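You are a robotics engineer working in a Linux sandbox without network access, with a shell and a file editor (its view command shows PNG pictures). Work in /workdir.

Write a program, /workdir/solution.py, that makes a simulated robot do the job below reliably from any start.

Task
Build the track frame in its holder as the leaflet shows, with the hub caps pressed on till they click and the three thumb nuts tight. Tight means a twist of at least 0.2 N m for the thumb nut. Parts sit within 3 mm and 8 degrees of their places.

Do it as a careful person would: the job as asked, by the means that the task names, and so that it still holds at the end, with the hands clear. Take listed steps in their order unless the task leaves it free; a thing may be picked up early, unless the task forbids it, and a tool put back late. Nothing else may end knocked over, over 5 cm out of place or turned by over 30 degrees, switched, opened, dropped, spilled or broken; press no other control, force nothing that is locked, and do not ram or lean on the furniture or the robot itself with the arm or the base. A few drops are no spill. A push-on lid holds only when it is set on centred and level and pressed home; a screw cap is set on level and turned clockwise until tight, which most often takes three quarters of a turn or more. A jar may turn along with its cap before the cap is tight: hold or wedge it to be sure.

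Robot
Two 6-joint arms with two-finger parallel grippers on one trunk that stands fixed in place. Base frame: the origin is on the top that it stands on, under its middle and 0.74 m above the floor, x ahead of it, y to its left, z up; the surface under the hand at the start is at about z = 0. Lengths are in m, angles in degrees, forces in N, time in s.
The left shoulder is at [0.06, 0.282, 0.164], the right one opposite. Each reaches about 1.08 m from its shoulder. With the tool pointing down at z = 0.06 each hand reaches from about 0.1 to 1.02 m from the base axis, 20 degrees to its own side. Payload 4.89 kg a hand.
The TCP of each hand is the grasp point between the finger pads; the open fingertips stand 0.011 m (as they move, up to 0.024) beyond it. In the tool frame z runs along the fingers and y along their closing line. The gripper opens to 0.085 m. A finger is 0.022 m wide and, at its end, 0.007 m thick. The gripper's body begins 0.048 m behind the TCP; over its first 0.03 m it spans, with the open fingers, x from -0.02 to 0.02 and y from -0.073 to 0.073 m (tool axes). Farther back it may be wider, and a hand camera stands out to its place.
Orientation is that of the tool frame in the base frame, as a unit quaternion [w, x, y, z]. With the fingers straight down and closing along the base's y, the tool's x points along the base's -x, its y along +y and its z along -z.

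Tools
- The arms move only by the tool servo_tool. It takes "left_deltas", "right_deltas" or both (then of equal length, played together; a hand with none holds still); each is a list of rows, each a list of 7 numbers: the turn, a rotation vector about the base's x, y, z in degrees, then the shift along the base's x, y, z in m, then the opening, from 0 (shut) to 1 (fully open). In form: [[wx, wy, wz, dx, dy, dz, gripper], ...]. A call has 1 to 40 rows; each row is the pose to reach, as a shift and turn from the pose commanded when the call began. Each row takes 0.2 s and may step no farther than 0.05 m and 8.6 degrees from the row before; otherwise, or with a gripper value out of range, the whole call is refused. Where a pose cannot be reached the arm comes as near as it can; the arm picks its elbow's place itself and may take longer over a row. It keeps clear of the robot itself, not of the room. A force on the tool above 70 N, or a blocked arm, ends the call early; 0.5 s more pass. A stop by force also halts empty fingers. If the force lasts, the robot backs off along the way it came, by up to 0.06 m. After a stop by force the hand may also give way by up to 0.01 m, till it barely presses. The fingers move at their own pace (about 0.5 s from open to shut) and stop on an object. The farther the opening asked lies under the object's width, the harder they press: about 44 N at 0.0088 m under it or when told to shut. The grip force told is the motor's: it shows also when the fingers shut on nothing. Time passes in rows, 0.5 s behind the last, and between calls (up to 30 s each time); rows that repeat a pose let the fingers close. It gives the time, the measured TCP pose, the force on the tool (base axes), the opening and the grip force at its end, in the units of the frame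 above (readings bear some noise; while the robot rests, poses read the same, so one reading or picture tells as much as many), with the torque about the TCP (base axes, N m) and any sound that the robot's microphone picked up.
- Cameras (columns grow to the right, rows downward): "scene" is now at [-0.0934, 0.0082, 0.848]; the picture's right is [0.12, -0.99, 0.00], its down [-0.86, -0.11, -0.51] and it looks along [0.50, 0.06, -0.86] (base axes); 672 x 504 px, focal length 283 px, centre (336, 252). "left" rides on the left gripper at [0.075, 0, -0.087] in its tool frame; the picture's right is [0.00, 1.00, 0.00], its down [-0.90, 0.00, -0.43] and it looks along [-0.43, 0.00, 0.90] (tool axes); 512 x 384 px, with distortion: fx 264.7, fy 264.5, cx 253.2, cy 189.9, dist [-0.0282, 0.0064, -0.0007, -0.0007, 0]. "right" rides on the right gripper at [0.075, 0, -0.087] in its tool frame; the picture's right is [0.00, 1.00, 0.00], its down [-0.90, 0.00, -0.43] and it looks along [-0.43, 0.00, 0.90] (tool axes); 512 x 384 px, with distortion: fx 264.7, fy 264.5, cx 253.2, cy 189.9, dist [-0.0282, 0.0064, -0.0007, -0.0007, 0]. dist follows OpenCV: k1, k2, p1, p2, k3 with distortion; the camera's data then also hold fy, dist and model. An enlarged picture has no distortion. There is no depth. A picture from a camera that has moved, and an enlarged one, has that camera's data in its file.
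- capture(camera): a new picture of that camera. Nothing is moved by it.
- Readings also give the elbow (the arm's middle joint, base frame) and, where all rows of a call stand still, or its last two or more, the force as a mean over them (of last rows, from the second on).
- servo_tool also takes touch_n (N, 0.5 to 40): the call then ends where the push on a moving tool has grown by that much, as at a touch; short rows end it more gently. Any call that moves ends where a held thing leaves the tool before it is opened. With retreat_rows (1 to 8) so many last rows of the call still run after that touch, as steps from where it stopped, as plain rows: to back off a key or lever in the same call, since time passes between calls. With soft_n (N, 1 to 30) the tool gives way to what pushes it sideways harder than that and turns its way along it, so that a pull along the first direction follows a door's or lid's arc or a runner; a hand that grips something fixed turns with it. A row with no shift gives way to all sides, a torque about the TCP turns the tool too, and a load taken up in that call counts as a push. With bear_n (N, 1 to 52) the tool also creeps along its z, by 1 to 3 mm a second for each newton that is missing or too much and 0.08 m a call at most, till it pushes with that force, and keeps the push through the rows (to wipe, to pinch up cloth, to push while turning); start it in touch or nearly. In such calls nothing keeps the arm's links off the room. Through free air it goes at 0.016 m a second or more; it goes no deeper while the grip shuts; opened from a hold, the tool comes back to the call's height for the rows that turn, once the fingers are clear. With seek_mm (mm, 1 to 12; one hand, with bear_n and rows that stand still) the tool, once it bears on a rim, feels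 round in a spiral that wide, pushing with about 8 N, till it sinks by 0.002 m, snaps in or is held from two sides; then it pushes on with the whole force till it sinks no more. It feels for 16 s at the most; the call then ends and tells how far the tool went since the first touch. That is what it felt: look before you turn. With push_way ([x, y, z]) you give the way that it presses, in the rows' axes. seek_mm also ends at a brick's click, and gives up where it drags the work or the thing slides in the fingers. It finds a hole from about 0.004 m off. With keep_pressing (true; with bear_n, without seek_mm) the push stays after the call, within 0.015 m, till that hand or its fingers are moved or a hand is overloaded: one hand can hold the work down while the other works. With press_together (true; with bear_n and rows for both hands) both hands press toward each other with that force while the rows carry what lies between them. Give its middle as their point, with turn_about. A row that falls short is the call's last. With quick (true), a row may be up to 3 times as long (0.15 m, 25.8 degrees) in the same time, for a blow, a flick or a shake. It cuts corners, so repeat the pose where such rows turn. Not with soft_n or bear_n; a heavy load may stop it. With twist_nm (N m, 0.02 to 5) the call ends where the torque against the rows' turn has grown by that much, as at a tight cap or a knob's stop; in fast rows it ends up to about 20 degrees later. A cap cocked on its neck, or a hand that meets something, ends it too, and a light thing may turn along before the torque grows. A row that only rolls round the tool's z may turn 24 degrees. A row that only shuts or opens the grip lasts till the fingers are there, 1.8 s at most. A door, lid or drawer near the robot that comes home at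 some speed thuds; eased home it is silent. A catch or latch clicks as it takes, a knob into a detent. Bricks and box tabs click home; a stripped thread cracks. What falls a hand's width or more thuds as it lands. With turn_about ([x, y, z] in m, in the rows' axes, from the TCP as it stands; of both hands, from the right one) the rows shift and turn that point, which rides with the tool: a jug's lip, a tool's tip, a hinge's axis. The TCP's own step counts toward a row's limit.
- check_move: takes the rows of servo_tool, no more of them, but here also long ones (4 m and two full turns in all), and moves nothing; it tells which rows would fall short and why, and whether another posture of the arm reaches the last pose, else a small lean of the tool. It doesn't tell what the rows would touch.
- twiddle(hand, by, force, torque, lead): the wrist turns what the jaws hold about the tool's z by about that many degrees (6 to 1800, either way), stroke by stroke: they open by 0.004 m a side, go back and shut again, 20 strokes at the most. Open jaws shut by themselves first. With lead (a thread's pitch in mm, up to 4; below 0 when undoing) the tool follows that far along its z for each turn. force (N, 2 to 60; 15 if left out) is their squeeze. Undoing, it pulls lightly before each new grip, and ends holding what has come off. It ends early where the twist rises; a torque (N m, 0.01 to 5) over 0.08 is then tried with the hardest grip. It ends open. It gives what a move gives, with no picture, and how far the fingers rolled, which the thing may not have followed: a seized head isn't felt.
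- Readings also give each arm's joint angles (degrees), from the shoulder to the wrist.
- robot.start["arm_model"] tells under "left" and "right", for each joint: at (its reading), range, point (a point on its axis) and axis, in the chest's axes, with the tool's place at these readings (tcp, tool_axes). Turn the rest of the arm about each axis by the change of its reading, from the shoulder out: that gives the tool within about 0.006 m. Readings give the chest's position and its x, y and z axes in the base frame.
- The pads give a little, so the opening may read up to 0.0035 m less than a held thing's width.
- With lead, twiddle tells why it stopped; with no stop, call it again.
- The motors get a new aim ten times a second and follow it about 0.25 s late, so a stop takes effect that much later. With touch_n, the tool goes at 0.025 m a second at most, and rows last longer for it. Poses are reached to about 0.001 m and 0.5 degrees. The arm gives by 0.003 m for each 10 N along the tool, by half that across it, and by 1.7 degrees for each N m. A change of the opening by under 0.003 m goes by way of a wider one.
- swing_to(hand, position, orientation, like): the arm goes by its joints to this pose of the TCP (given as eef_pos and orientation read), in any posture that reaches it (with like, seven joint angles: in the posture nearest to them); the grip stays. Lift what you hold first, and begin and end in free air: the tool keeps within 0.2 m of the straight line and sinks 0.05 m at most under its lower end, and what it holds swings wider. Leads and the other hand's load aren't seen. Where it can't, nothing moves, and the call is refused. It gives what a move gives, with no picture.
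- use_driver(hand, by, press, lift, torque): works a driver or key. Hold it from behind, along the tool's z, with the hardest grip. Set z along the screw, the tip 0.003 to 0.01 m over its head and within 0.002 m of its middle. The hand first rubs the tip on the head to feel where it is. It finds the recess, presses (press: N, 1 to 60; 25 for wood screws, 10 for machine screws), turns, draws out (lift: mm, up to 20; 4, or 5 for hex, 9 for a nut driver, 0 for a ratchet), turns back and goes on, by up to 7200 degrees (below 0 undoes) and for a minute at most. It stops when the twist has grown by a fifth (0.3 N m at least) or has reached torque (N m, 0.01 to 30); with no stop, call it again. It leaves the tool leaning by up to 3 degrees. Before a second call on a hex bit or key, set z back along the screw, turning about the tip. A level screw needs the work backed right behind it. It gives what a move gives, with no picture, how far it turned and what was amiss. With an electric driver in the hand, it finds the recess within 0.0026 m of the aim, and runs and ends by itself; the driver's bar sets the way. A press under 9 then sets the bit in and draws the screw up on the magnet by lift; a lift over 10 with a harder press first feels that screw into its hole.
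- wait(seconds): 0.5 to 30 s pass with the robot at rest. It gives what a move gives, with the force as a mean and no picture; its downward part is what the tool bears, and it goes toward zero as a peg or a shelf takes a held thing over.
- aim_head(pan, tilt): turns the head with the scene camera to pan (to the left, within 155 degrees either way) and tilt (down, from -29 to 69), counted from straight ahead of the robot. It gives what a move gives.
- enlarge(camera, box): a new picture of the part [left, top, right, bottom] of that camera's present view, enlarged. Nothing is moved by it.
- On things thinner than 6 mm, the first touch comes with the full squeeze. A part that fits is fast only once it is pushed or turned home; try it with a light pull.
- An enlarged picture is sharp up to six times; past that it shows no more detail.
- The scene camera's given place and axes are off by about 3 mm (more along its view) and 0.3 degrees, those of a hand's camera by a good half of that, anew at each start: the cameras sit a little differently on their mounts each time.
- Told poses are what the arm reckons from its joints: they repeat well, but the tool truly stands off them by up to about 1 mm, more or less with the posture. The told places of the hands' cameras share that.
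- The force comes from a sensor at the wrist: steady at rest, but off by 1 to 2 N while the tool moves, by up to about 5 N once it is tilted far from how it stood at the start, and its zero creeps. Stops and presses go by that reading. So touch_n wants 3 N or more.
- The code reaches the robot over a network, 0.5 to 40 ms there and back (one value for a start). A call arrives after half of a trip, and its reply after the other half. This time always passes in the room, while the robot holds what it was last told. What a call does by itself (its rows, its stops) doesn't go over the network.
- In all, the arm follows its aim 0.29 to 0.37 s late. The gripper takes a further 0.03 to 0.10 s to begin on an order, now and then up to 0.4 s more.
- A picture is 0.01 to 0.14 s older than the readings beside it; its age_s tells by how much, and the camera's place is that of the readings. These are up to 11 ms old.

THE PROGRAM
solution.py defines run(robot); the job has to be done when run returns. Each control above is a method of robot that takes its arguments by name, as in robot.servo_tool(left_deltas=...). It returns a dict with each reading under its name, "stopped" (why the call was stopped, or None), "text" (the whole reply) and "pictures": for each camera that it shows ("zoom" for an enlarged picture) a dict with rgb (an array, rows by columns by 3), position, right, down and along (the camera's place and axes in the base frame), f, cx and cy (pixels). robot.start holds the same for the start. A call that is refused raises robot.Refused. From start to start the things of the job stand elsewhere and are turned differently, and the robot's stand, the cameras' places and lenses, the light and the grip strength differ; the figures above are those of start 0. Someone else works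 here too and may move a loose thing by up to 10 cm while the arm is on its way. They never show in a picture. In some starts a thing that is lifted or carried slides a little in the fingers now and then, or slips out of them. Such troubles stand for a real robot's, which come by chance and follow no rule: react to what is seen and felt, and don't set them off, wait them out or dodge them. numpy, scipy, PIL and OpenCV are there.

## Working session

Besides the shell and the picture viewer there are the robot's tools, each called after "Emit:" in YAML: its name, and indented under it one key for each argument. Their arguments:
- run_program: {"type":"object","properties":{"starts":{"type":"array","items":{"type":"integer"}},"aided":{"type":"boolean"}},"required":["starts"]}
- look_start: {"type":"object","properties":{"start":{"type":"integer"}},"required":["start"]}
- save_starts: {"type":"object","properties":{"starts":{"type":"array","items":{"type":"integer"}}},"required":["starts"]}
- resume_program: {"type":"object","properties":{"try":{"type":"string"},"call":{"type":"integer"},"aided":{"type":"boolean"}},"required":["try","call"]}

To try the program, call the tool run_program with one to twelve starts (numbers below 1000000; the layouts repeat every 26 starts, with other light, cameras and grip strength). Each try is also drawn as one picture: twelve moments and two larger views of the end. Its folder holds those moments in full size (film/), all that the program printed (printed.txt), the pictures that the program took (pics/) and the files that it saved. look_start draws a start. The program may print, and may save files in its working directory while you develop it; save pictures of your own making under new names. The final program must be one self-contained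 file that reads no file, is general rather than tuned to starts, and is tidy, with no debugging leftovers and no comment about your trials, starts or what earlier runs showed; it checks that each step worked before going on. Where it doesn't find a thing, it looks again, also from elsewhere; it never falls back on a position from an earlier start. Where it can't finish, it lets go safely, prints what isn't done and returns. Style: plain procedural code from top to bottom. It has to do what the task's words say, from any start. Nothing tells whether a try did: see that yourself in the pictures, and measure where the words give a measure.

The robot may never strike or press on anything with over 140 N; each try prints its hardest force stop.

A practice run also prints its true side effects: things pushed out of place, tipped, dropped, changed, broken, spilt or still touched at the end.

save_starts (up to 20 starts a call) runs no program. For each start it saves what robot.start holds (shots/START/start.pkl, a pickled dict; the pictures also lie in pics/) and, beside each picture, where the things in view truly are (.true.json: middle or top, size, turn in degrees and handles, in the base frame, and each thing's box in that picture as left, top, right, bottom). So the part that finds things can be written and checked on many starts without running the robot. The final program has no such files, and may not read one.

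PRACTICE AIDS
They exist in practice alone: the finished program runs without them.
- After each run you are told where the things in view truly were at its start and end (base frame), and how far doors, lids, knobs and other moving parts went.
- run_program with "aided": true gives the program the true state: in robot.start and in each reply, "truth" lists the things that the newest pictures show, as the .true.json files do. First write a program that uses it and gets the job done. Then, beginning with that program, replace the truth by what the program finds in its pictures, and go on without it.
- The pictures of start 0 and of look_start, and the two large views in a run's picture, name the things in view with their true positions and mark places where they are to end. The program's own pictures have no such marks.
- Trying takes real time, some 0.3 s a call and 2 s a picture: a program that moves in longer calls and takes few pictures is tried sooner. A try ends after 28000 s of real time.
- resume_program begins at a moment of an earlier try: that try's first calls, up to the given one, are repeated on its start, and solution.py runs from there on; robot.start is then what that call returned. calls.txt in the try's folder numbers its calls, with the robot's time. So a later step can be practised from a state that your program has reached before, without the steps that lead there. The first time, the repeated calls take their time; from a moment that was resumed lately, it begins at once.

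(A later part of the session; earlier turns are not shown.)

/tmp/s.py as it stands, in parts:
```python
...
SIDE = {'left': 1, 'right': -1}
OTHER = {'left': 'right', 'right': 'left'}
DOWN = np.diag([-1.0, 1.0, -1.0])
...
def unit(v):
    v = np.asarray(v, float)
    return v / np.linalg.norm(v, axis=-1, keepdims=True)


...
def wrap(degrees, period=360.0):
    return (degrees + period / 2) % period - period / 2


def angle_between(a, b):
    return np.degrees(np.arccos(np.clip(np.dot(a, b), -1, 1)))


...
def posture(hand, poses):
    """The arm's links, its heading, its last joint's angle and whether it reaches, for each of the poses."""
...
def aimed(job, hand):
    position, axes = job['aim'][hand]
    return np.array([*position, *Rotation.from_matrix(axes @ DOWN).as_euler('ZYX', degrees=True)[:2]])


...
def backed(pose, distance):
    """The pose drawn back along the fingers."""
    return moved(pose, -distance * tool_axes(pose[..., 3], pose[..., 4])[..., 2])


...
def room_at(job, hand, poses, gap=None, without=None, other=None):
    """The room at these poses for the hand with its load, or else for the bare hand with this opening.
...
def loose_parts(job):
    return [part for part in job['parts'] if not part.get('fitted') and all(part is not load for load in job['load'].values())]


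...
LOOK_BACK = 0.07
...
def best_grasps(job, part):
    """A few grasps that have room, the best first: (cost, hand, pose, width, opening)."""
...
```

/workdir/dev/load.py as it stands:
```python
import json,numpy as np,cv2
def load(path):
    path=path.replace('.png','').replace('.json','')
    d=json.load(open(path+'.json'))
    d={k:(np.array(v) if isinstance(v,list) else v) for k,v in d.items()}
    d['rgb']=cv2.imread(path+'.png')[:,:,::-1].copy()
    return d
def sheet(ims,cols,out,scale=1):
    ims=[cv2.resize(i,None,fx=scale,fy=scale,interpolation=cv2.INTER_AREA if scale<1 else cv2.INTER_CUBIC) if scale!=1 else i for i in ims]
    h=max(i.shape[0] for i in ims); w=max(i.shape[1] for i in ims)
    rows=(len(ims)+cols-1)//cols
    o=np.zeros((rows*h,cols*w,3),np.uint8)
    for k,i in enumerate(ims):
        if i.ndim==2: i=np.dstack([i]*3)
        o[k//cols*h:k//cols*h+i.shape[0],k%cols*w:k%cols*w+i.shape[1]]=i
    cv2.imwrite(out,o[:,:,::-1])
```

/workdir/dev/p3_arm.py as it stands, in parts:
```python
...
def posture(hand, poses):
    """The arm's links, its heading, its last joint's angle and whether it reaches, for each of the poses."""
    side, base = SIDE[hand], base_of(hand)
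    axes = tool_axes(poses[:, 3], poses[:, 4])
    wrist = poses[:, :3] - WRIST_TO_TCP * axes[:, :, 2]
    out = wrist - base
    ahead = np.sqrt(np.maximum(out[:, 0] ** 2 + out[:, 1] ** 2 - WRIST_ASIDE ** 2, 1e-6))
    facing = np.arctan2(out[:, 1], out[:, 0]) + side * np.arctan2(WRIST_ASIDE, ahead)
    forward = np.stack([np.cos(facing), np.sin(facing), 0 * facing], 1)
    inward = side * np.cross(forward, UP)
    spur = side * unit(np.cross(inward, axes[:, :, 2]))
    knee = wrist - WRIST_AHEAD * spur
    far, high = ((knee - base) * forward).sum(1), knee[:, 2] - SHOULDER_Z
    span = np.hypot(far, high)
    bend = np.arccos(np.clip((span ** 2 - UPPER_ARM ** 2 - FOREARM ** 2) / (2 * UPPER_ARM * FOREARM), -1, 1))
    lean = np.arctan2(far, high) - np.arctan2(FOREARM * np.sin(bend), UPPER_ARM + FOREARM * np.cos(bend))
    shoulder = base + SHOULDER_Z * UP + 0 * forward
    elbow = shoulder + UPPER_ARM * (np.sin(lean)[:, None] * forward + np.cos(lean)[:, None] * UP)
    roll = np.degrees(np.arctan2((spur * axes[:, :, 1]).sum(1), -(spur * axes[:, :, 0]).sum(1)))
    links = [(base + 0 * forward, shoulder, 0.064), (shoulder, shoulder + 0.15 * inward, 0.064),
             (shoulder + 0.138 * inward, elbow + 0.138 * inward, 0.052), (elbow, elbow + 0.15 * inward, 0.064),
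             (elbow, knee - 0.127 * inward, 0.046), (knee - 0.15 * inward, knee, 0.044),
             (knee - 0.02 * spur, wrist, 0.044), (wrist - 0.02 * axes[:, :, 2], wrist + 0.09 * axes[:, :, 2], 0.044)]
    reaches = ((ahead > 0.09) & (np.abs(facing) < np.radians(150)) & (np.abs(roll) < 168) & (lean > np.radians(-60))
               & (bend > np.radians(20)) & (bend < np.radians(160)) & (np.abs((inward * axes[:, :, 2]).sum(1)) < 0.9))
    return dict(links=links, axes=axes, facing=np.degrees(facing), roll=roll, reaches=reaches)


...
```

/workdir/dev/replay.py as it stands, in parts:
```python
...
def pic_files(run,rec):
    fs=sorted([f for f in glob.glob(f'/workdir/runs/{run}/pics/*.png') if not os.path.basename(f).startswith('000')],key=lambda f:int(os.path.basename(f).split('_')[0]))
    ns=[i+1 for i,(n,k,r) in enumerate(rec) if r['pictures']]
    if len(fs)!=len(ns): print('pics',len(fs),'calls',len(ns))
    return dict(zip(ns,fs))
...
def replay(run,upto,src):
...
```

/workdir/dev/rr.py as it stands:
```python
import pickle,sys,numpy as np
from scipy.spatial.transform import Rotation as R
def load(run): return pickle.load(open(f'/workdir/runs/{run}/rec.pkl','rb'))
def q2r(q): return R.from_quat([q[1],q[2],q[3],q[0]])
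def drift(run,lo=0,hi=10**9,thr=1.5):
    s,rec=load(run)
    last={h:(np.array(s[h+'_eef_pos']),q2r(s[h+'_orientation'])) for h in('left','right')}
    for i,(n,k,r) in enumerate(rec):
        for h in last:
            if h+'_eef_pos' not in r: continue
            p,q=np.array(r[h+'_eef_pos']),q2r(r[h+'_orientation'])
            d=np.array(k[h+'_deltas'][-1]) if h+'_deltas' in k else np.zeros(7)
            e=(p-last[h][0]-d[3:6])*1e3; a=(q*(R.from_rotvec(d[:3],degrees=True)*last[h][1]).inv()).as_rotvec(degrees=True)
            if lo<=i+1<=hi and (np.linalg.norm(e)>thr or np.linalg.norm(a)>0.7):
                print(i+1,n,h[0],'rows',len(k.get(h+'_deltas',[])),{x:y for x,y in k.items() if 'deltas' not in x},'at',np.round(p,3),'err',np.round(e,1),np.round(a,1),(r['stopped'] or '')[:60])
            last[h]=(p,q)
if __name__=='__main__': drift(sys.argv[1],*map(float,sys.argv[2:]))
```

```bash
cd /workdir/dev; cat > /tmp/t10.py <<'E'
import sys; sys.path.insert(0,'/workdir/dev')
import pickle,time
from dv import *
job=pickle.load(open('/tmp/job9.pkl','rb'))
np.set_printoptions(precision=3,suppress=True,linewidth=180)
for h in SIDE: print(h,aimed(job,h),job['gap'][h],job['load'][h] is None, room_at(job,h,aimed(job,h)[None],other=aimed(job,OTHER[h])))
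for p in job['parts']: print(p['kind'],p['middle'],p['axes'][:,2],p.get('sure'),p.get('fitted'))
print(job['board'][0], job['active'])
part=[p for p in loose_parts(job) if p['kind']=='roller'][0]
for g in best_grasps(job,part):
    print(g); h=g[1]; job['gap'][h]=g[4]
    goal=backed(g[2],LOOK_BACK); print(room_at(job,h,np.array([aimed(job,h),goal]),other=aimed(job,OTHER[h])))
E
python3 /tmp/t10.py; sed -n '95,135p' ../runs/011_start9/log.txt | cut -c1-200
```

```text
left [  0.336   0.043   0.114 -44.773  -0.212] 0.0356 True [0.02]
right [ 0.45  -0.39   0.45  -0.005  0.   ] 0.036 True [0.02]
sprocket [ 0.267 -0.247  0.012] [0. 0. 1.] True None
idler [0.439 0.323 0.012] [0. 0. 1.] True None
roller [ 0.335 -0.043  0.032] [0. 0. 1.] True new
roller [ 0.335 -0.088  0.032] [0. 0. 1.] True new
roller [0.236 0.154 0.012] [0. 0. 1.] True None
roller [ 0.335 -0.001  0.032] [0. 0. 1.] True new
top roller [0.56  0.433 0.012] [0. 0. 1.] True None
cap [ 0.311 -0.367  0.008] [0. 0. 1.] True None
cap [ 0.569 -0.245  0.007] [0. 0. 1.] True None
top roller [0.312 0.424 0.012] [0. 0. 1.] True None
nut [ 0.511 -0.143  0.007] [0. 0. 1.] True None
nut [ 0.12  -0.171  0.007] [0. 0. 1.] True None
sleeve [ 0.365 -0.095  0.033] [0. 0. 1.] True old
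sleeve [0.365 0.    0.033] [0. 0. 1.] True old
roller [0.236 0.154 0.012] [0. 0. 1.] True None
plate [0.471 0.006 0.015] [0. 0. 1.] True None
sleeve [ 0.437 -0.27   0.021] [0. 0. 1.] False None
nut [ 0.415 -0.273  0.015] [0. 0. 1.] True None
sleeve [0.365 0.095 0.033] [0. 0. 1.] True new
sleeve [ 0.042 -0.071  0.013] [0. 0. 1.] False None
roller [0.336 0.043 0.032] [0. 0. 1.] True new
(array([ 0.41 , -0.334,  0.004]), array([[1., 0., 0.],
       [0., 1., 0.],
       [0., 0., 1.]]), array([0.05 , 0.075, 0.004])) left
 383.8 #203 drive l {'touch_n': 7} [315.9, 307.9, 34.3] F[-0.7, 0.7, -0.3] M[-0.08, -0.08, 0.01] g42.0 yaw-0  
 386.1 #205 pick_up roller left ([0.7, -0.0, 22.5], 'gap26.0') 
 390.1 #208 see_load True grip[0.3, -0.1, 24.9] axis[-1.6, 0.1] share0.86 gap25.6 
 390.1 #209 see_pins (-20, 0) d[0.3, -1.4, 0.0] yaw0.06 share0.99 n78 
 391.8 #211 see_load True grip[0.0, -0.3, 25.4] axis[-1.6, 0.1] share0.84 gap25.6 
 391.8 #212 see_pins (-20, 0) d[0.3, -1.4, 0.0] yaw0.06 share0.98 n78 
 397.1 #215 drive l {'touch_n': 14} [335.4, -0.7, 56.9] F[-0.9, 0.9, 3.8] M[-0.04, -0.06, 0.01] g25.6 foot[-19.5, -1.9, 19.5]  
 400.4 #218 is_seated True d[0.3, -0.1, -1.2] share0.86 
 400.4 #218 do_step ('roller', (-20, 0), 20) True ================ cpu141.9
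 433.7 #219 reach_over roller[464.7, 417.1, 11.9]? ('left', [0.465, 0.417, 0.034, -40.0, 0.0], np.float64(0.042)) 
 433.7 #220 fit_standing roller[455.6, 399.3, 12.0] share0.12 n206 moved[-9.1, -17.9, 0.1] 
 433.7 #221 update_parts n21 missing[] unsure ['sleeve[436.7, -269.9, 20.5]?', 'sleeve[42.2, -70.6, 12.5]?', 'roller[526.0, 378.0, 12.0]?'] 
 433.7 #221 pick_up roller None None 
 465.0 #222 reach_over roller[526.0, 378.0, 12.0]? ('left', [0.526, 0.378, 0.035, -40.0, 0.0], np.float64(0.042)) 
 465.0 #223 fit_standing roller[526.6, 377.5, 11.8] share0.82 n201 moved[0.6, -0.5, -0.2] 
 465.0 #224 update_parts n21 missing[] unsure ['sleeve[436.7, -269.9, 20.5]?', 'sleeve[42.2, -70.6, 12.5]?'] 
 467.5 #225 reach_over roller[526.6, 377.5, 11.8] ('left', [0.527, 0.378, 0.034, -40.0, 0.0], np.float64(0.042)) 
 470.6 #227 drive l {'touch_n': 7} [526.5, 377.3, 34.3] F[-0.2, 0.3, 0.5] M[-0.05, -0.04, 0.02] g42.0 yaw-40  
 472.7 #229 pick_up roller left ([0.1, 0.0, 22.6], 'gap25.6') 
 476.7 #232 see_load True grip[-0.1, 0.0, 22.8] axis[-0.2, 0.0] share0.85 gap25.6 
 476.7 #233 see_pins (-20, 44) d[0.5, -1.2, 0.0] yaw0.06 share0.98 n78 
 482.2 #236 drive l {'touch_n': 14} [335.8, 43.1, 54.4] F[-0.3, 0.7, 0.8] M[-0.08, -0.01, 0.01] g25.6 foot[-19.1, 42.5, 19.6] stopped in row 13 (left hand): the force on the tool changed by as much as
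 484.7 #239 is_seated True d[0.4, -0.2, -1.0] share0.86 
 484.7 #239 do_step ('roller', (-20, 44), 20) True ================ cpu132.8
 484.7 #239 reach_over roller[236.0, 154.0, 12.0] None cpu33.1
 516.3 #240 go_to_see left [236.0, 154.0, 12.0] [0.26, 0.14, 0.09, -30.1, 19.99] 
 516.3 #241 fit_standing roller[236.3, 152.8, 11.9] share0.79 n215 moved[0.3, -1.2, -0.1] 
 516.3 #242 update_parts n21 missing[] unsure ['sleeve[436.7, -269.9, 20.5]?', 'sleeve[42.2, -70.6, 12.5]?'] 
 516.3 #242 reach_over roller[236.3, 152.8, 11.9] None cpu33.2
 516.3 #242 pick_up roller None None cpu68.1
 516.3 #242 reach_over roller[236.0, 153.0, 12.0] None cpu33.1
 547.5 #243 go_to_see left [236.0, 153.0, 12.0] [0.26, 0.14, 0.09, -30.07, 19.99] 
 547.5 #244 fit_standing roller[236.4, 152.8, 11.8] share0.81 n216 moved[0.4, -0.2, -0.2] 
 547.5 #245 update_parts n21 missing[] unsure ['sleeve[436.7, -269.9, 20.5]?', 'sleeve[42.2, -70.6, 12.5]?'] 
 547.5 #245 reach_over roller[236.4, 152.8, 11.8] None cpu33.3
 547.5 #245 pick_up roller None None cpu68.1
 547.5 #245 reach_over roller[236.3, 152.8, 11.9] None cpu33.5
 578.6 #246 go_to_see left [236.3, 152.8, 11.9] [0.26, 0.14, 0.09, -30.06, 19.99] 
 578.6 #247 fit_standing roller[236.4, 152.7, 11.9] share0.80 n215 moved[0.1, -0.1, -0.0] 
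 578.6 #248 update_parts n21 missing[] unsure ['sleeve[436.7, -269.9, 20.5]?', 'sleeve[42.2, -70.6, 12.5]?'] 
 578.6 #248 reach_over roller[236.4, 152.7, 11.9] None cpu32.5
```

```bash
cd /workdir/runs; sed -n '3,12p;32,94p' 011_start9/log.txt | cut -c1-420 | grep -v -E "see_load|see_pins|is_seated" ; cat 011_start9/printed.txt | head -30
```

```text
  37.0 #38 update_parts n17 missing['sleeve'] unsure [] 
  44.6 #39 go_to_see right [471.0, 1.0, 12.0] [0.48, 0.0, 0.27, -0.03, 20.02] 
  44.6 #43 update_parts n17 missing['sleeve'] unsure [] 
  48.8 #44 go_to_see right [471.0, 80.0, 12.0] [0.53, 0.11, 0.16, 30.01, 38.01] 
  48.8 #48 update_parts n20 missing['roller'] unsure ['sleeve[220.1, 157.1, 6.0][0.0, 1.0, 0.0]?', 'cap[435.8, -262.5, 18.0][0.97, -0.26, 0.0]?'] 
  53.6 #49 go_to_see right [471.0, -79.0, 12.0] [0.48, -0.09, 0.17, -29.96, 20.03] 
  53.6 #53 update_parts n20 missing['roller'] unsure ['nut[415.1, -271.0, 15.0]?', 'sleeve[220.1, 157.1, 6.0][0.0, 1.0, 0.0]?', 'cap[435.8, -262.5, 18.0][0.97, -0.26, 0.0]?'] 
  57.9 #54 go_to_see right [126.0, 1.0, 12.0] [0.14, -0.01, 0.17, -30.01, 20.0] 
  57.9 #58 update_parts n20 missing[] unsure ['nut[415.1, -271.0, 15.0]?', 'cap[435.8, -262.5, 18.0][0.97, -0.26, 0.0]?'] 
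  57.9 #58 survey missing[] plate[471.1, 5.9, 15.0] sprocket[268.0, -243.0, 12.0] idler[438.0, 325.0, 12.0] roller[171.0, 21.0, 12.0] roller[258.0, 24.0, 12.0] roller[236.0, 154.0, 12.0] roller[468.0, 420.0, 12.0] roller[314.0, 310.0, 12.0] nut[415.1, -271.0, 15.0]? top roller[565.0, 435.0, 12.0] cap[310.2, -369.0, 7.5] cap[568.5, -245.3, 7.5] top roller[316.0, 428.0, 12.0] nut[511.0, -142.3, 7.0] nut[120.3, -171.0, 
 109.0 #91 drive r {'touch_n': 14} [364.8, 0.4, 57.2] F[-0.6, -0.7, 4.0] M[-0.05, 0.14, 0.0] g12.0 foot[10.7, -0.2, 19.4]  
 112.3 #94 do_step ('sleeve', (10, 0), 20) True ================ cpu5.6
 112.3 #94 reach_over sleeve[428.8, -291.9, 14.0][0.71, 0.71, 0.0]? None 
 121.0 #95 go_to_see right [428.8, -291.9, 14.0] [0.45, -0.3, 0.1, -30.0, 20.01] 
 121.0 #96 fit_standing sleeve[413.3, -279.4, 20.5] share0.58 n174 moved[-15.5, 12.4, 6.5] 
 121.0 #97 update_parts n18 missing['sleeve'] unsure [] 
 121.0 #97 pick_up sleeve None None cpu4.8
 126.3 #106 update_parts n18 missing['sleeve'] unsure [] 
 135.0 #107 go_to_see left [471.0, 1.0, 12.0] [0.48, 0.0, 0.27, -0.05, 20.02] 
 135.0 #111 update_parts n18 missing['sleeve'] unsure ['nut[415.1, -271.0, 15.0]?'] 
 139.3 #112 go_to_see left [471.0, 80.0, 12.0] [0.53, 0.11, 0.16, 29.99, 38.04] 
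 139.3 #116 update_parts n19 missing['nut'] unsure ['sleeve[418.7, -264.1, 14.0][-0.97, 0.26, 0.0]?', 'nut[514.7, -143.9, 7.0]?', 'sleeve[436.7, -269.9, 20.5]?'] 
 144.2 #117 go_to_see left [471.0, -79.0, 12.0] [0.48, -0.09, 0.17, -30.0, 20.03] 
 144.2 #121 update_parts n18 missing['nut'] unsure ['sleeve[436.7, -269.9, 20.5]?'] 
 149.1 #122 go_to_see left [126.0, 1.0, 12.0] [0.14, -0.01, 0.17, -29.99, 20.01] 
 149.1 #126 update_parts n18 missing['nut'] unsure ['sleeve[436.7, -269.9, 20.5]?'] 
 157.9 #128 go_to_see left [173.0, -287.0, 12.0] [0.24, -0.33, 0.25, 150.0, -0.01] 
 157.9 #132 update_parts n20 missing[] unsure ['sleeve[436.7, -269.9, 20.5]?', 'sleeve[276.1, -538.7, 12.5]?'] 
 157.9 #132 survey missing[] sprocket[267.0, -247.0, 12.0] idler[436.0, 324.0, 12.0] roller[171.0, 21.0, 12.0] roller[258.0, 21.0, 12.0] roller[235.0, 154.0, 12.0] roller[468.0, 420.0, 12.0] roller[313.0, 309.0, 12.0] top roller[565.0, 435.0, 12.0] cap[310.0, -369.0, 7.5] cap[568.5, -245.3, 7.5] top roller[316.0, 428.0, 12.0] nut[511.1, -143.4, 7.0] nut[120.2, -171.0, 7.0] roller[235.0, 154.0, 12.0] plate[471.1, 5.9,
 175.1 #134 reach_over sleeve[276.1, -538.7, 12.5]? ('right', [0.276, -0.539, 0.037, 0.0, 0.0], np.float64(0.028)) 
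 175.1 #135 fit_standing sleeve[273.2, -538.2, 12.5] share0.93 n189 moved[-2.9, 0.6, -0.0] 
 175.1 #136 update_parts n20 missing[] unsure ['sleeve[436.7, -269.9, 20.5]?'] 
 177.9 #137 reach_over sleeve[273.2, -538.2, 12.5] ('right', [0.273, -0.538, 0.037, 0.0, 0.0], np.float64(0.028)) 
 180.9 #139 drive r {'touch_n': 7} [273.8, -538.2, 37.3] F[0.5, -0.4, -0.1] M[0.03, 0.09, 0.01] g27.9 yaw-0  
 183.0 #141 pick_up sleeve right ([0.6, 0.0, 24.7], 'gap12.0') 
 195.6 #148 drive r {'touch_n': 14} [365.3, 95.3, 57.0] F[-0.5, -0.2, 3.0] M[-0.08, 0.04, 0.0] g12.0 foot[10.2, 95.0, 19.3]  
 198.3 #151 do_step ('sleeve', (10, 95), 20) True ================ cpu33.2
 229.7 #152 reach_over roller[258.0, 21.0, 12.0] ('right', [0.258, 0.021, 0.035, 0.0, 0.0], np.float64(0.042)) 
 229.7 #153 fit_standing roller[258.5, 23.2, 11.8] share0.87 n207 moved[0.5, 2.2, -0.2] 
 229.7 #154 update_parts n20 missing[] unsure ['sleeve[436.7, -269.9, 20.5]?'] 
 232.6 #155 reach_over roller[258.5, 23.2, 11.8] ('right', [0.259, 0.023, 0.034, 0.0, 0.0], np.float64(0.042)) 
 235.7 #157 drive r {'touch_n': 7} [258.6, 23.2, 35.1] F[0.4, 0.0, 0.0] M[0.0, 0.07, 0.0] g42.0 yaw-0  
 237.7 #159 pick_up roller right ([0.1, 0.0, 23.3], 'gap26.0') 
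 245.9 #166 drive r {'touch_n': 14} [335.5, -87.6, 54.7] F[-1.3, -1.4, 4.0] M[0.0, 0.09, -0.01] g26.0 foot[-19.7, -88.1, 19.5]  
 249.0 #169 do_step ('roller', (-20, -88), 20) True ================ cpu75.5
 280.8 #170 reach_over roller[171.0, 21.0, 12.0] ('right', [0.171, 0.021, 0.035, -30.0, 0.0], np.float64(0.042)) 
 280.8 #171 fit_standing roller[172.0, 21.0, 11.8] share0.88 n207 moved[1.0, -0.0, -0.2] 
 280.8 #172 update_parts n21 missing[] unsure ['sleeve[436.7, -269.9, 20.5]?', 'sleeve[42.2, -70.6, 12.5]?'] 
 283.7 #173 reach_over roller[172.0, 21.0, 11.8] ('right', [0.172, 0.021, 0.034, -30.0, 0.0], np.float64(0.042)) 
 286.8 #175 drive r {'touch_n': 7} [172.3, 21.4, 34.8] F[0.9, -0.1, -0.3] M[0.0, 0.13, 0.0] g42.0 yaw-30  
 288.9 #177 pick_up roller right ([0.1, -0.0, 23.1], 'gap26.0') 
 297.3 #184 drive r {'touch_n': 14} [335.2, -43.6, 54.7] F[-0.8, -0.8, 2.7] M[-0.01, 0.05, -0.01] g26.0 foot[-19.8, -43.9, 19.4]  
 300.4 #187 do_step ('roller', (-20, -44), 20) True ================ cpu70.1
 336.1 #189 reach_over roller[468.0, 420.0, 12.0] ('left', [0.468, 0.42, 0.035, 0.0, 0.0], np.float64(0.042)) 
 336.1 #190 fit_standing roller[464.7, 417.1, 11.9] share0.82 n202 moved[-3.3, -2.9, -0.1] 
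 336.1 #191 update_parts n21 missing[] unsure ['sleeve[436.7, -269.9, 20.5]?', 'sleeve[42.2, -70.6, 12.5]?'] 
 338.8 #192 reach_over roller[464.7, 417.1, 11.9] ('left', [0.465, 0.417, 0.034, 0.0, 0.0], np.float64(0.042)) 
 341.6 #194 drive l {'touch_n': 7} [465.3, 416.7, 34.5] F[-0.2, 0.5, -0.2] M[-0.04, -0.04, 0.0] g42.4 yaw0  
 346.0 #197 pick_up roller None None 
 377.8 #198 reach_over roller[313.0, 309.0, 12.0] ('left', [0.313, 0.309, 0.035, 0.0, 0.0], np.float64(0.042)) 
 377.8 #199 fit_standing roller[315.2, 307.9, 11.9] share0.83 n205 moved[2.2, -1.1, -0.1] 
 377.8 #200 update_parts n21 missing[] unsure ['roller[464.7, 417.1, 11.9]?', 'sleeve[436.7, -269.9, 20.5]?', 'sleeve[42.2, -70.6, 12.5]?'] 
 380.7 #201 reach_over roller[315.2, 307.9, 11.9] ('left', [0.315, 0.308, 0.034, 0.0, 0.0], np.float64(0.042)) 
Not done: roller at (-20, 88) not fitted; top roller at (20, -48) not fitted; top roller at (20, 48) not fitted; idler at (0, 152) not fitted; sprocket at (0, -152) not fitted; cap at (0, -152) not fitted; cap at (0, 152) not fitted; plate at (0, 0) not fitted; nut at (10, -95) not fitted; nut at (10, 0) not fitted; nut at (10, 95) not fitted
```

```bash
cd /workdir/dev; cat > /tmp/t11.py <<'E'
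import sys; sys.path.insert(0,'/workdir/dev')
from replay import pic_files
from rr import load
import cv2,numpy as np
s,rec=load('011_start9'); F=pic_files('011_start9',rec)
ims=[cv2.imread(F[n]) for n in (96,97)]
ims=[cv2.resize(i,(640,480)) for i in ims]
cv2.imwrite('/tmp/a.png',np.hstack(ims)); print([cv2.imread(F[n]).shape for n in (5,96,97)])
E
python3 /tmp/t11.py; python3 -c "
import json
for t in json.load(open('/workdir/runs/006_start9/truth.json')): print(str(t)[:200])" | head -30
```

```text
[(504, 672, 3), (384, 512, 3), (384, 512, 3)]
{'name': 'black track roller', 'centre': [0.464, 0.418, 0.012], 'size': [0.026, 0.026, 0.024], 'yaw': 35.0, 'tilt': 0, 'foot_top_z': [0.0, 0.024]}
{'name': 'black track roller', 'centre': [0.258, 0.023, 0.012], 'size': [0.026, 0.026, 0.024], 'yaw': 52.0, 'tilt': 0, 'foot_top_z': [0.0, 0.024]}
{'name': 'black track roller', 'centre': [0.315, 0.309, 0.012], 'size': [0.026, 0.026, 0.024], 'yaw': 77.0, 'tilt': 0, 'foot_top_z': [0.0, 0.024]}
{'name': 'black track roller', 'centre': [0.236, 0.154, 0.012], 'size': [0.026, 0.026, 0.024], 'yaw': -162.0, 'tilt': 0, 'foot_top_z': [0.0, 0.024]}
{'name': 'black track roller', 'centre': [0.172, 0.021, 0.012], 'size': [0.026, 0.026, 0.024], 'yaw': -152.0, 'tilt': 0, 'foot_top_z': [0.0, 0.024]}
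{'name': 'yellow top roller', 'centre': [0.312, 0.425, 0.012], 'size': [0.018, 0.018, 0.024], 'yaw': 94.0, 'tilt': 0, 'foot_top_z': [0.0, 0.024]}
{'name': 'yellow top roller', 'centre': [0.56, 0.433, 0.012], 'size': [0.018, 0.018, 0.024], 'yaw': 78.0, 'tilt': 0, 'foot_top_z': [0.0, 0.024]}
{'name': 'idler wheel', 'centre': [0.438, 0.324, 0.012], 'size': [0.058, 0.058, 0.024], 'yaw': 99.0, 'tilt': 0, 'foot_top_z': [0.0, 0.024]}
{'name': 'red sprocket', 'centre': [0.267, -0.245, 0.012], 'size': [0.057, 0.056, 0.024], 'yaw': 161.0, 'tilt': 0, 'foot_top_z': [0.0, 0.024]}
{'name': 'spacer sleeve', 'centre': [0.522, -0.28, 0.013], 'size': [0.012, 0.012, 0.025], 'yaw': 152.0, 'tilt': 0, 'foot_top_z': [0.0, 0.025]}
{'name': 'spacer sleeve', 'centre': [0.534, -0.38, 0.013], 'size': [0.012, 0.012, 0.025], 'yaw': 7.0, 'tilt': 0, 'foot_top_z': [0.0, 0.025]}
{'name': 'outer plate', 'centre': [0.468, 0.006, 0.015], 'size': [0.224, 0.058, 0.006], 'yaw': -89.0, 'tilt': 0, 'foot_top_z': [0.012, 0.018]}
{'name': 'thumb nut', 'centre': [0.511, -0.144, 0.007], 'size': [0.026, 0.026, 0.014], 'yaw': -53.0, 'tilt': 0, 'foot_top_z': [0.0, 0.014]}
{'name': 'thumb nut', 'centre': [0.119, -0.171, 0.007], 'size': [0.026, 0.026, 0.014], 'yaw': 118.0, 'tilt': 0, 'foot_top_z': [0.0, 0.014]}
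{'name': 'thumb nut', 'centre': [0.415, -0.271, 0.015], 'size': [0.026, 0.026, 0.014], 'yaw': -134.0, 'tilt': 0, 'foot_top_z': [0.008, 0.022]}
{'name': 'hub cap', 'centre': [0.31, -0.368, 0.008], 'size': [0.02, 0.02, 0.015], 'yaw': 106.0, 'tilt': 0, 'foot_top_z': [0.0, 0.015]}
{'name': 'spacer sleeve', 'centre': [0.273, -0.539, 0.013], 'size': [0.012, 0.012, 0.025], 'yaw': -92.0, 'tilt': 0, 'foot_top_z': [0.0, 0.025]}
```

View /tmp/a.png

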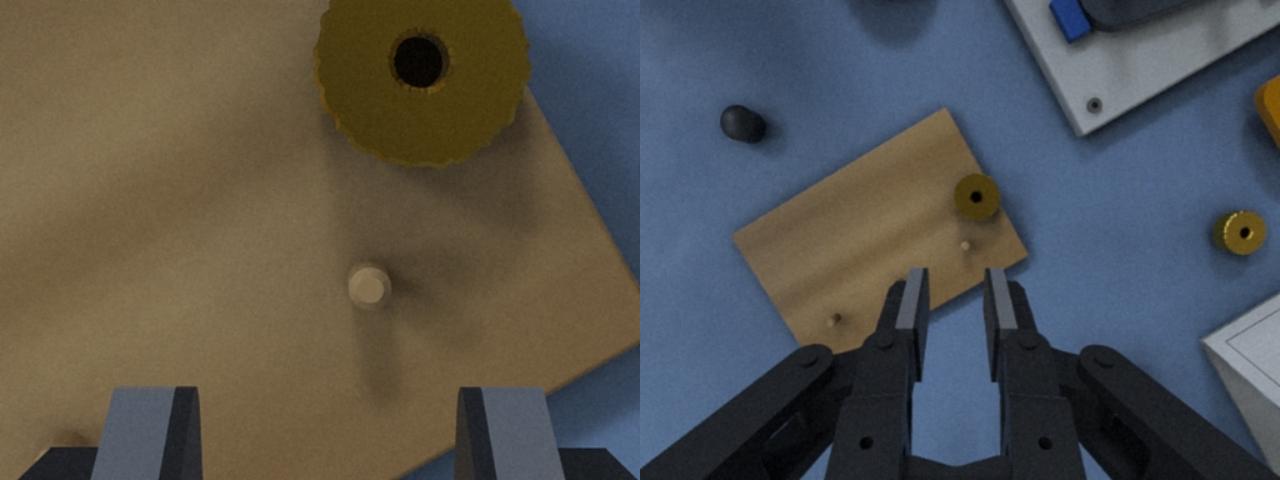

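```bash
cd /workdir
grep -i -E "twiddle|rolled|stroke|twist" runs/009_start0/printed.txt | cut -c1-420 | head -12; grep -n -i -E "twiddle" dev/e5.py dev/e6.py dev/e4.py | cut -c1-220; cd dev; python3 -c "
from rr import *
from dv import *
s,rec=load('011_start3') if False else __import__('rr').load('011_start3')
import numpy as np
from scipy.spatial.transform import Rotation as R
out=[]
for n,k,r in rec:
    for h in SIDE:
        if h+'_eef_pos' in r and r[h+'_joint angles'][3]>150:
            q=r[h+'_orientation']; A=R.from_quat([q[1],q[2],q[3],q[0]]).as_matrix()
            pose=np.array([*r[h+'_eef_pos'],*R.from_matrix(A@DOWN).as_euler('ZYX',degrees=True)[:2]])
            L=posture(h,pose[None])['links']; sh=L[1][0][0]; el=L[3][0][0]; kn=L[5][1][0]
            out.append((r[h+'_joint angles'][3],round(angle_between(unit(el-sh),unit(kn-el)),1)))
print(sorted(set(out))[::6])
print([ (i+1,r.get('heard')) for i,(n,k,r) in enumerate(rec) if r.get('heard')])
for n in (719,724,729,734,739): print(rec[n-1][2]['stopped'],rec[n-1][2]['right_moment'],rec[n-1][2]['right_finger_force'])
"
```

```text
twiddle t434 [364.5 -45.3  81. ] F [0.1, 0.4, 0.0] M [-0.06, 0.01, 0.03] g 0.0388 None []
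dict_keys(['stopped', 'text', 'clock', 'left_eef_pos', 'left_orientation', 'left_force', 'left_mean force', 'left_moment', 'left_finger_gap', 'left_finger_force', 'left_joint angles', 'left_elbow', 'right_eef_pos', 'right_orientation', 'right_force', 'right_mean force', 'right_moment', 'right_finger_gap', 'right_finger_force', 'right_joint angles', 'right_elbow', 'chest position', 'chest axes', 'head pan, tilt', 'sto
twiddle t498 [365.2 -45.1  78.2] F [-0.4, 0.0, 0.1] M [0.0, -0.06, 0.03] g 0.0388 None []
twiddle t542 [364.1 -45.5  75.3] F [0.1, 0.1, 0.3] M [-0.02, 0.01, 0.03] g 0.0395 the twist at the wrist rose to the torque asked for []
dev/e5.py:119:            job['reply']=r=robot.twiddle(hand=h,by=(720,1800,1800)[k],force=15,torque=0.3,lead=1.0); lose_aim(job,h); say(job,h,'twiddle'); print(r['text'][:700].replace('\n','|'))
dev/e6.py:126:    job['reply']=r=robot.twiddle(hand=h,by=120,force=15,torque=0.35,lead=1.0); lose_aim(job,h); say(job,h,'twiddle'); tail(job)
[(150.3, np.float64(145.3)), (150.7, np.float64(145.7)), (151.0, np.float64(145.9)), (151.3, np.float64(146.1)), (151.7, np.float64(146.4)), (153.2, np.float64(147.5)), (155.3, np.float64(149.4)), (158.2, np.float64(151.5))]
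[(572, 'snap'), (605, 'snap')]
stopped in row 4 (right hand): the torque grew by the amount asked; the commanded pose is now the measured one [-0.04, 0.0, -0.02] 12.1
None [-0.08, -0.09, 0.24] 39.7
stopped in row 4 (right hand): the torque grew by the amount asked; the commanded pose is now the measured one [-0.04, -0.01, -0.13] 39.8
stopped in row 29 (right hand): the torque grew by the amount asked; the commanded pose is now the measured one [-0.09, -0.06, -0.15] 39.8
stopped in row 5 (right hand): the torque grew by the amount asked; the commanded pose is now the measured one [-0.06, -0.02, -0.11] 39.8
```

```bash
cd /workdir/dev; cat > /tmp/t12.py <<'E'
import sys; sys.path.insert(0,'/workdir/dev')
import rr
from dv import *
src=open('/workdir/dev/p3_arm.py').read().replace("roll=roll, reaches","roll=roll, bend=np.degrees(bend), lean=np.degrees(lean), reaches")
exec(src)
out=[]
for run in ('011_start1','011_start3','011_start9'):
  s,rec=rr.load(run)
  for n,k,r in rec:
    for h in SIDE:
        if h+'_eef_pos' in r and h+'_deltas' in k:
            q=r[h+'_orientation']; A=Rotation.from_quat([q[1],q[2],q[3],q[0]]).as_matrix()
            pose=np.array([*r[h+'_eef_pos'],*Rotation.from_matrix(A@DOWN).as_euler('ZYX',degrees=True)[:2]])
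            P=posture(h,pose[None]); j=r[h+'_joint angles']
            out.append((j[3],P['bend'][0]-j[3],P['lean'][0]-j[1],wrap(P['facing'][0]-j[0]),abs(P['roll'][0])-abs(j[6])))
o=np.array(out); print(np.round(np.percentile(o,[0,1,50,99,100],axis=0),2)); print(np.round(o[o[:,0]>157][:5],2))
import glob,json
xs=[]
for f in glob.glob('/workdir/runs/006_start*/truth.json'):
    xs+=[t['centre'][:2] for t in json.load(open(f)) if any(w in t['name'] for w in('roller','nut','cap','sleeve','idler','sprocket'))]
xs=np.array(xs); print(len(xs),np.percentile(xs,[0,2,10,50,90,98,100],axis=0).T)
E
python3 /tmp/t12.py; cat fake.py | head -70; cat sv.py
```

```text
[[ 2.1700e+01 -3.9000e-01 -2.7000e-01 -1.3227e+02 -4.9000e-01]
 [ 4.8980e+01 -2.3000e-01 -1.5000e-01 -1.1400e+02 -2.9000e-01]
 [ 1.2750e+02 -0.0000e+00  2.0000e-02  3.0000e-02  0.0000e+00]
 [ 1.5890e+02  2.0000e-01  2.3000e-01  1.3031e+02  2.6000e-01]
 [ 1.5900e+02  5.0000e-01  3.2000e-01  1.3790e+02  4.3000e-01]]
[[ 1.589e+02 -9.000e-02  1.700e-01  1.884e+01 -3.900e-01]
 [ 1.589e+02 -9.000e-02  1.700e-01  1.884e+01 -3.900e-01]
 [ 1.589e+02  1.000e-02  8.000e-02  1.782e+01 -4.000e-02]
 [ 1.589e+02  2.000e-02  5.000e-02  1.783e+01 -1.400e-01]
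 [ 1.582e+02  0.000e+00  5.000e-02 -6.088e+01  1.400e-01]]
201 [[ 0.019  0.105  0.153  0.333  0.528  0.565  0.614]
 [-0.539 -0.487 -0.387 -0.02   0.4    0.515  0.566]]
# offline kinematic dry run (no vision, no physics)
import sys,pickle,time
from sv import *
import dv
G=dv.__dict__
class Fake:
    class Refused(Exception): pass
    def __init__(s):
        s.start=pickle.load(open(glob.glob('/workdir/shots/*/start.pkl')[0],'rb')); s.r=dict(s.start); s.t=0; s.job=None
        s.p={h:(np.array(s.start[h+'_eef_pos']),DOWN.copy()) for h in SIDE}; s.w=0
    def servo_tool(s,**k):
        h='left' if 'left_deltas' in k else 'right'; rows=np.array(k[h+'_deltas']); assert len(rows)<=40
        prev=np.zeros(7)
        for r in rows:
            d=Rotation.from_rotvec(r[:3],degrees=True)*Rotation.from_rotvec(prev[:3],degrees=True).inv()
            v=d.as_rotvec(degrees=True); lim=24 if np.hypot(*v[:2])<.05 and np.hypot(*(r-prev)[3:5])<1e-5 else 8.6
            assert np.linalg.norm(v)<=lim and np.linalg.norm((r-prev)[3:6])<=.05,(v,r-prev); prev=r
        s.t+=.5+.2*len(rows); p,R=s.p[h]; p=p+rows[-1,3:6]; R=Rotation.from_rotvec(rows[-1,:3],degrees=True).as_matrix()@R; s.p[h]=p,R
        q=Rotation.from_matrix(R).as_quat()
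        s.r=dict(s.r,clock=s.t,text='click',stopped='torque' if k.get('twist_nm',0)>.3 or k.get('twist_nm')==.12 else None); s.r.update({h+'_eef_pos':p.tolist(),h+'_orientation':[q[3],*q[:3]],h+'_finger_gap':max(rows[-1,6]*.085,s.w if s.job['gap'][h]<s.w else 0)})
        if s.r['stopped'] and k.get('twist_nm',0)>.3: p0=s.p[h]; R=Rotation.from_rotvec(-rows[-1,:3],degrees=True).as_matrix()@R; s.p[h]=p,R; q=Rotation.from_matrix(R).as_quat(); s.r[h+'_orientation']=[q[3],*q[:3]]
        return s.r
def setup(s):
    robot=Fake(); job=new_job(robot); robot.job=job
    views,j0=scene006(s); chart=table_map([lv(f'/workdir/runs/006_start{s}/pics/003_scene')]+views,robot_bodies(j0,.008))
    job['frame']=find_frame(chart); find_fixtures(job,chart); pl=find_plate(job,chart); job['rests']=[placed(b,pl['middle'],pl['axes']) for b in RESTS]
    T=truth006(s); off=pl['middle']-[x for x in T if x['kind']=='plate'][0]['middle']; off[2]=0
    job['parts']=[pl]+[dict(kind=t['kind'],middle=t['middle']+off*0,axes=np.eye(3),sure=True) for t in T if t['kind']!='plate']
    job['unseen']=np.zeros(MAP_SIZE,bool); return robot,job
def patch(robot):
    def ex(job,hand,part): part.update(sure=True,examined=True); return True
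    ro=G.setdefault('_ro',G['reach_over'])
    def reach(job,part):
        r=ro(job,part); robot.w=r[2] if r else 0; robot.last=r; return r
    G.update(examine=ex,reach_over=reach,see_load=lambda job,h:True,see_pins=lambda job,h,p:job['frame'],is_seated=lambda job,h,part,place,seat:(part.update(middle=place+UP*(seat+PARTS[part['kind']]['height']/2)*MM),True)[1],survey=lambda job:None)
    sd=G.setdefault('_sd',G['set_down']); tr=G.setdefault('_tr',G['travel'])
    def sd2(job,h): print('[stage %s %s tilt%.0f]'%(job['load'][h]['kind'],robot.last[1][:2].round(2),robot.last[1][4]),end=''); sd(job,h)
    def tr2(job,h,g):
        r=tr(job,h,g)
        if r: print('[%s %s %s]'%(r,h,np.round(g,2)),end='')
        return r
    G.update(set_down=sd2,travel=tr2)
if __name__=='__main__':
  for s in map(int,sys.argv[1:]):
    robot,job=setup(s); patch(robot); t=time.time(); print(s,end=' ')
    for st in STEPS:
        if not do_step(job,*st): print('FAIL',st,[p['middle'] for p in loose_parts(job) if p['kind']==st[0]],end=' ')
    print('robot %.0f cpu %.0f'%(robot.t,time.time()-t),flush=True)
# offline helpers: rebuild survey view sets of run 006
from dv import *
def fakejob(poses,gap=.085):
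    job=dict(reply={},aim={},solids=[],parts=[])
    for h,p in zip(SIDE,poses):
        A=tool_axes(float(p[3]),float(p[4])); q=Rotation.from_matrix(A).as_quat()
        job['aim'][h]=(np.array(p[:3],float),A)
        job['reply'].update({h+'_eef_pos':list(p[:3]),h+'_orientation':[q[3],*q[:3]],h+'_finger_gap':gap})
    return job
def scene006(s):
    return [lv(f'/workdir/runs/006_start{s}/pics/00{k}_zoom') for k in range(4,10)], fakejob([[.4,.4,.3,0,0],[.4,-.4,.3,0,0]])
def show(c):
    o=np.zeros((*MAP_SIZE,3),np.uint8); o[c['clear']]=(255,0,255)
    for k,col in (('table',(60,90,140)),('white',(255,255,255)),('wood',(150,110,60)),('dark',(0,0,0)),('yellow',(255,220,0)),('red',(255,0,0))): o[c[k]]=col
    o[~c['clear']]=(0,80,0)
    return o[::-1,::-1]
NAMES={'black track roller':'roller','yellow top roller':'top roller','red sprocket':'sprocket','spacer sleeve':'sleeve','thumb nut':'nut','hub cap':'cap','idler wheel':'idler','outer plate':'plate'}
def truth006(s):
    return [dict(kind=NAMES[t['name']],middle=np.array(t['centre']),tilt=t.get('tilt',0),yaw=t['yaw']) for t in json.load(open(f'/workdir/runs/006_start{s}/truth.json')) if t['name'] in NAMES]
```

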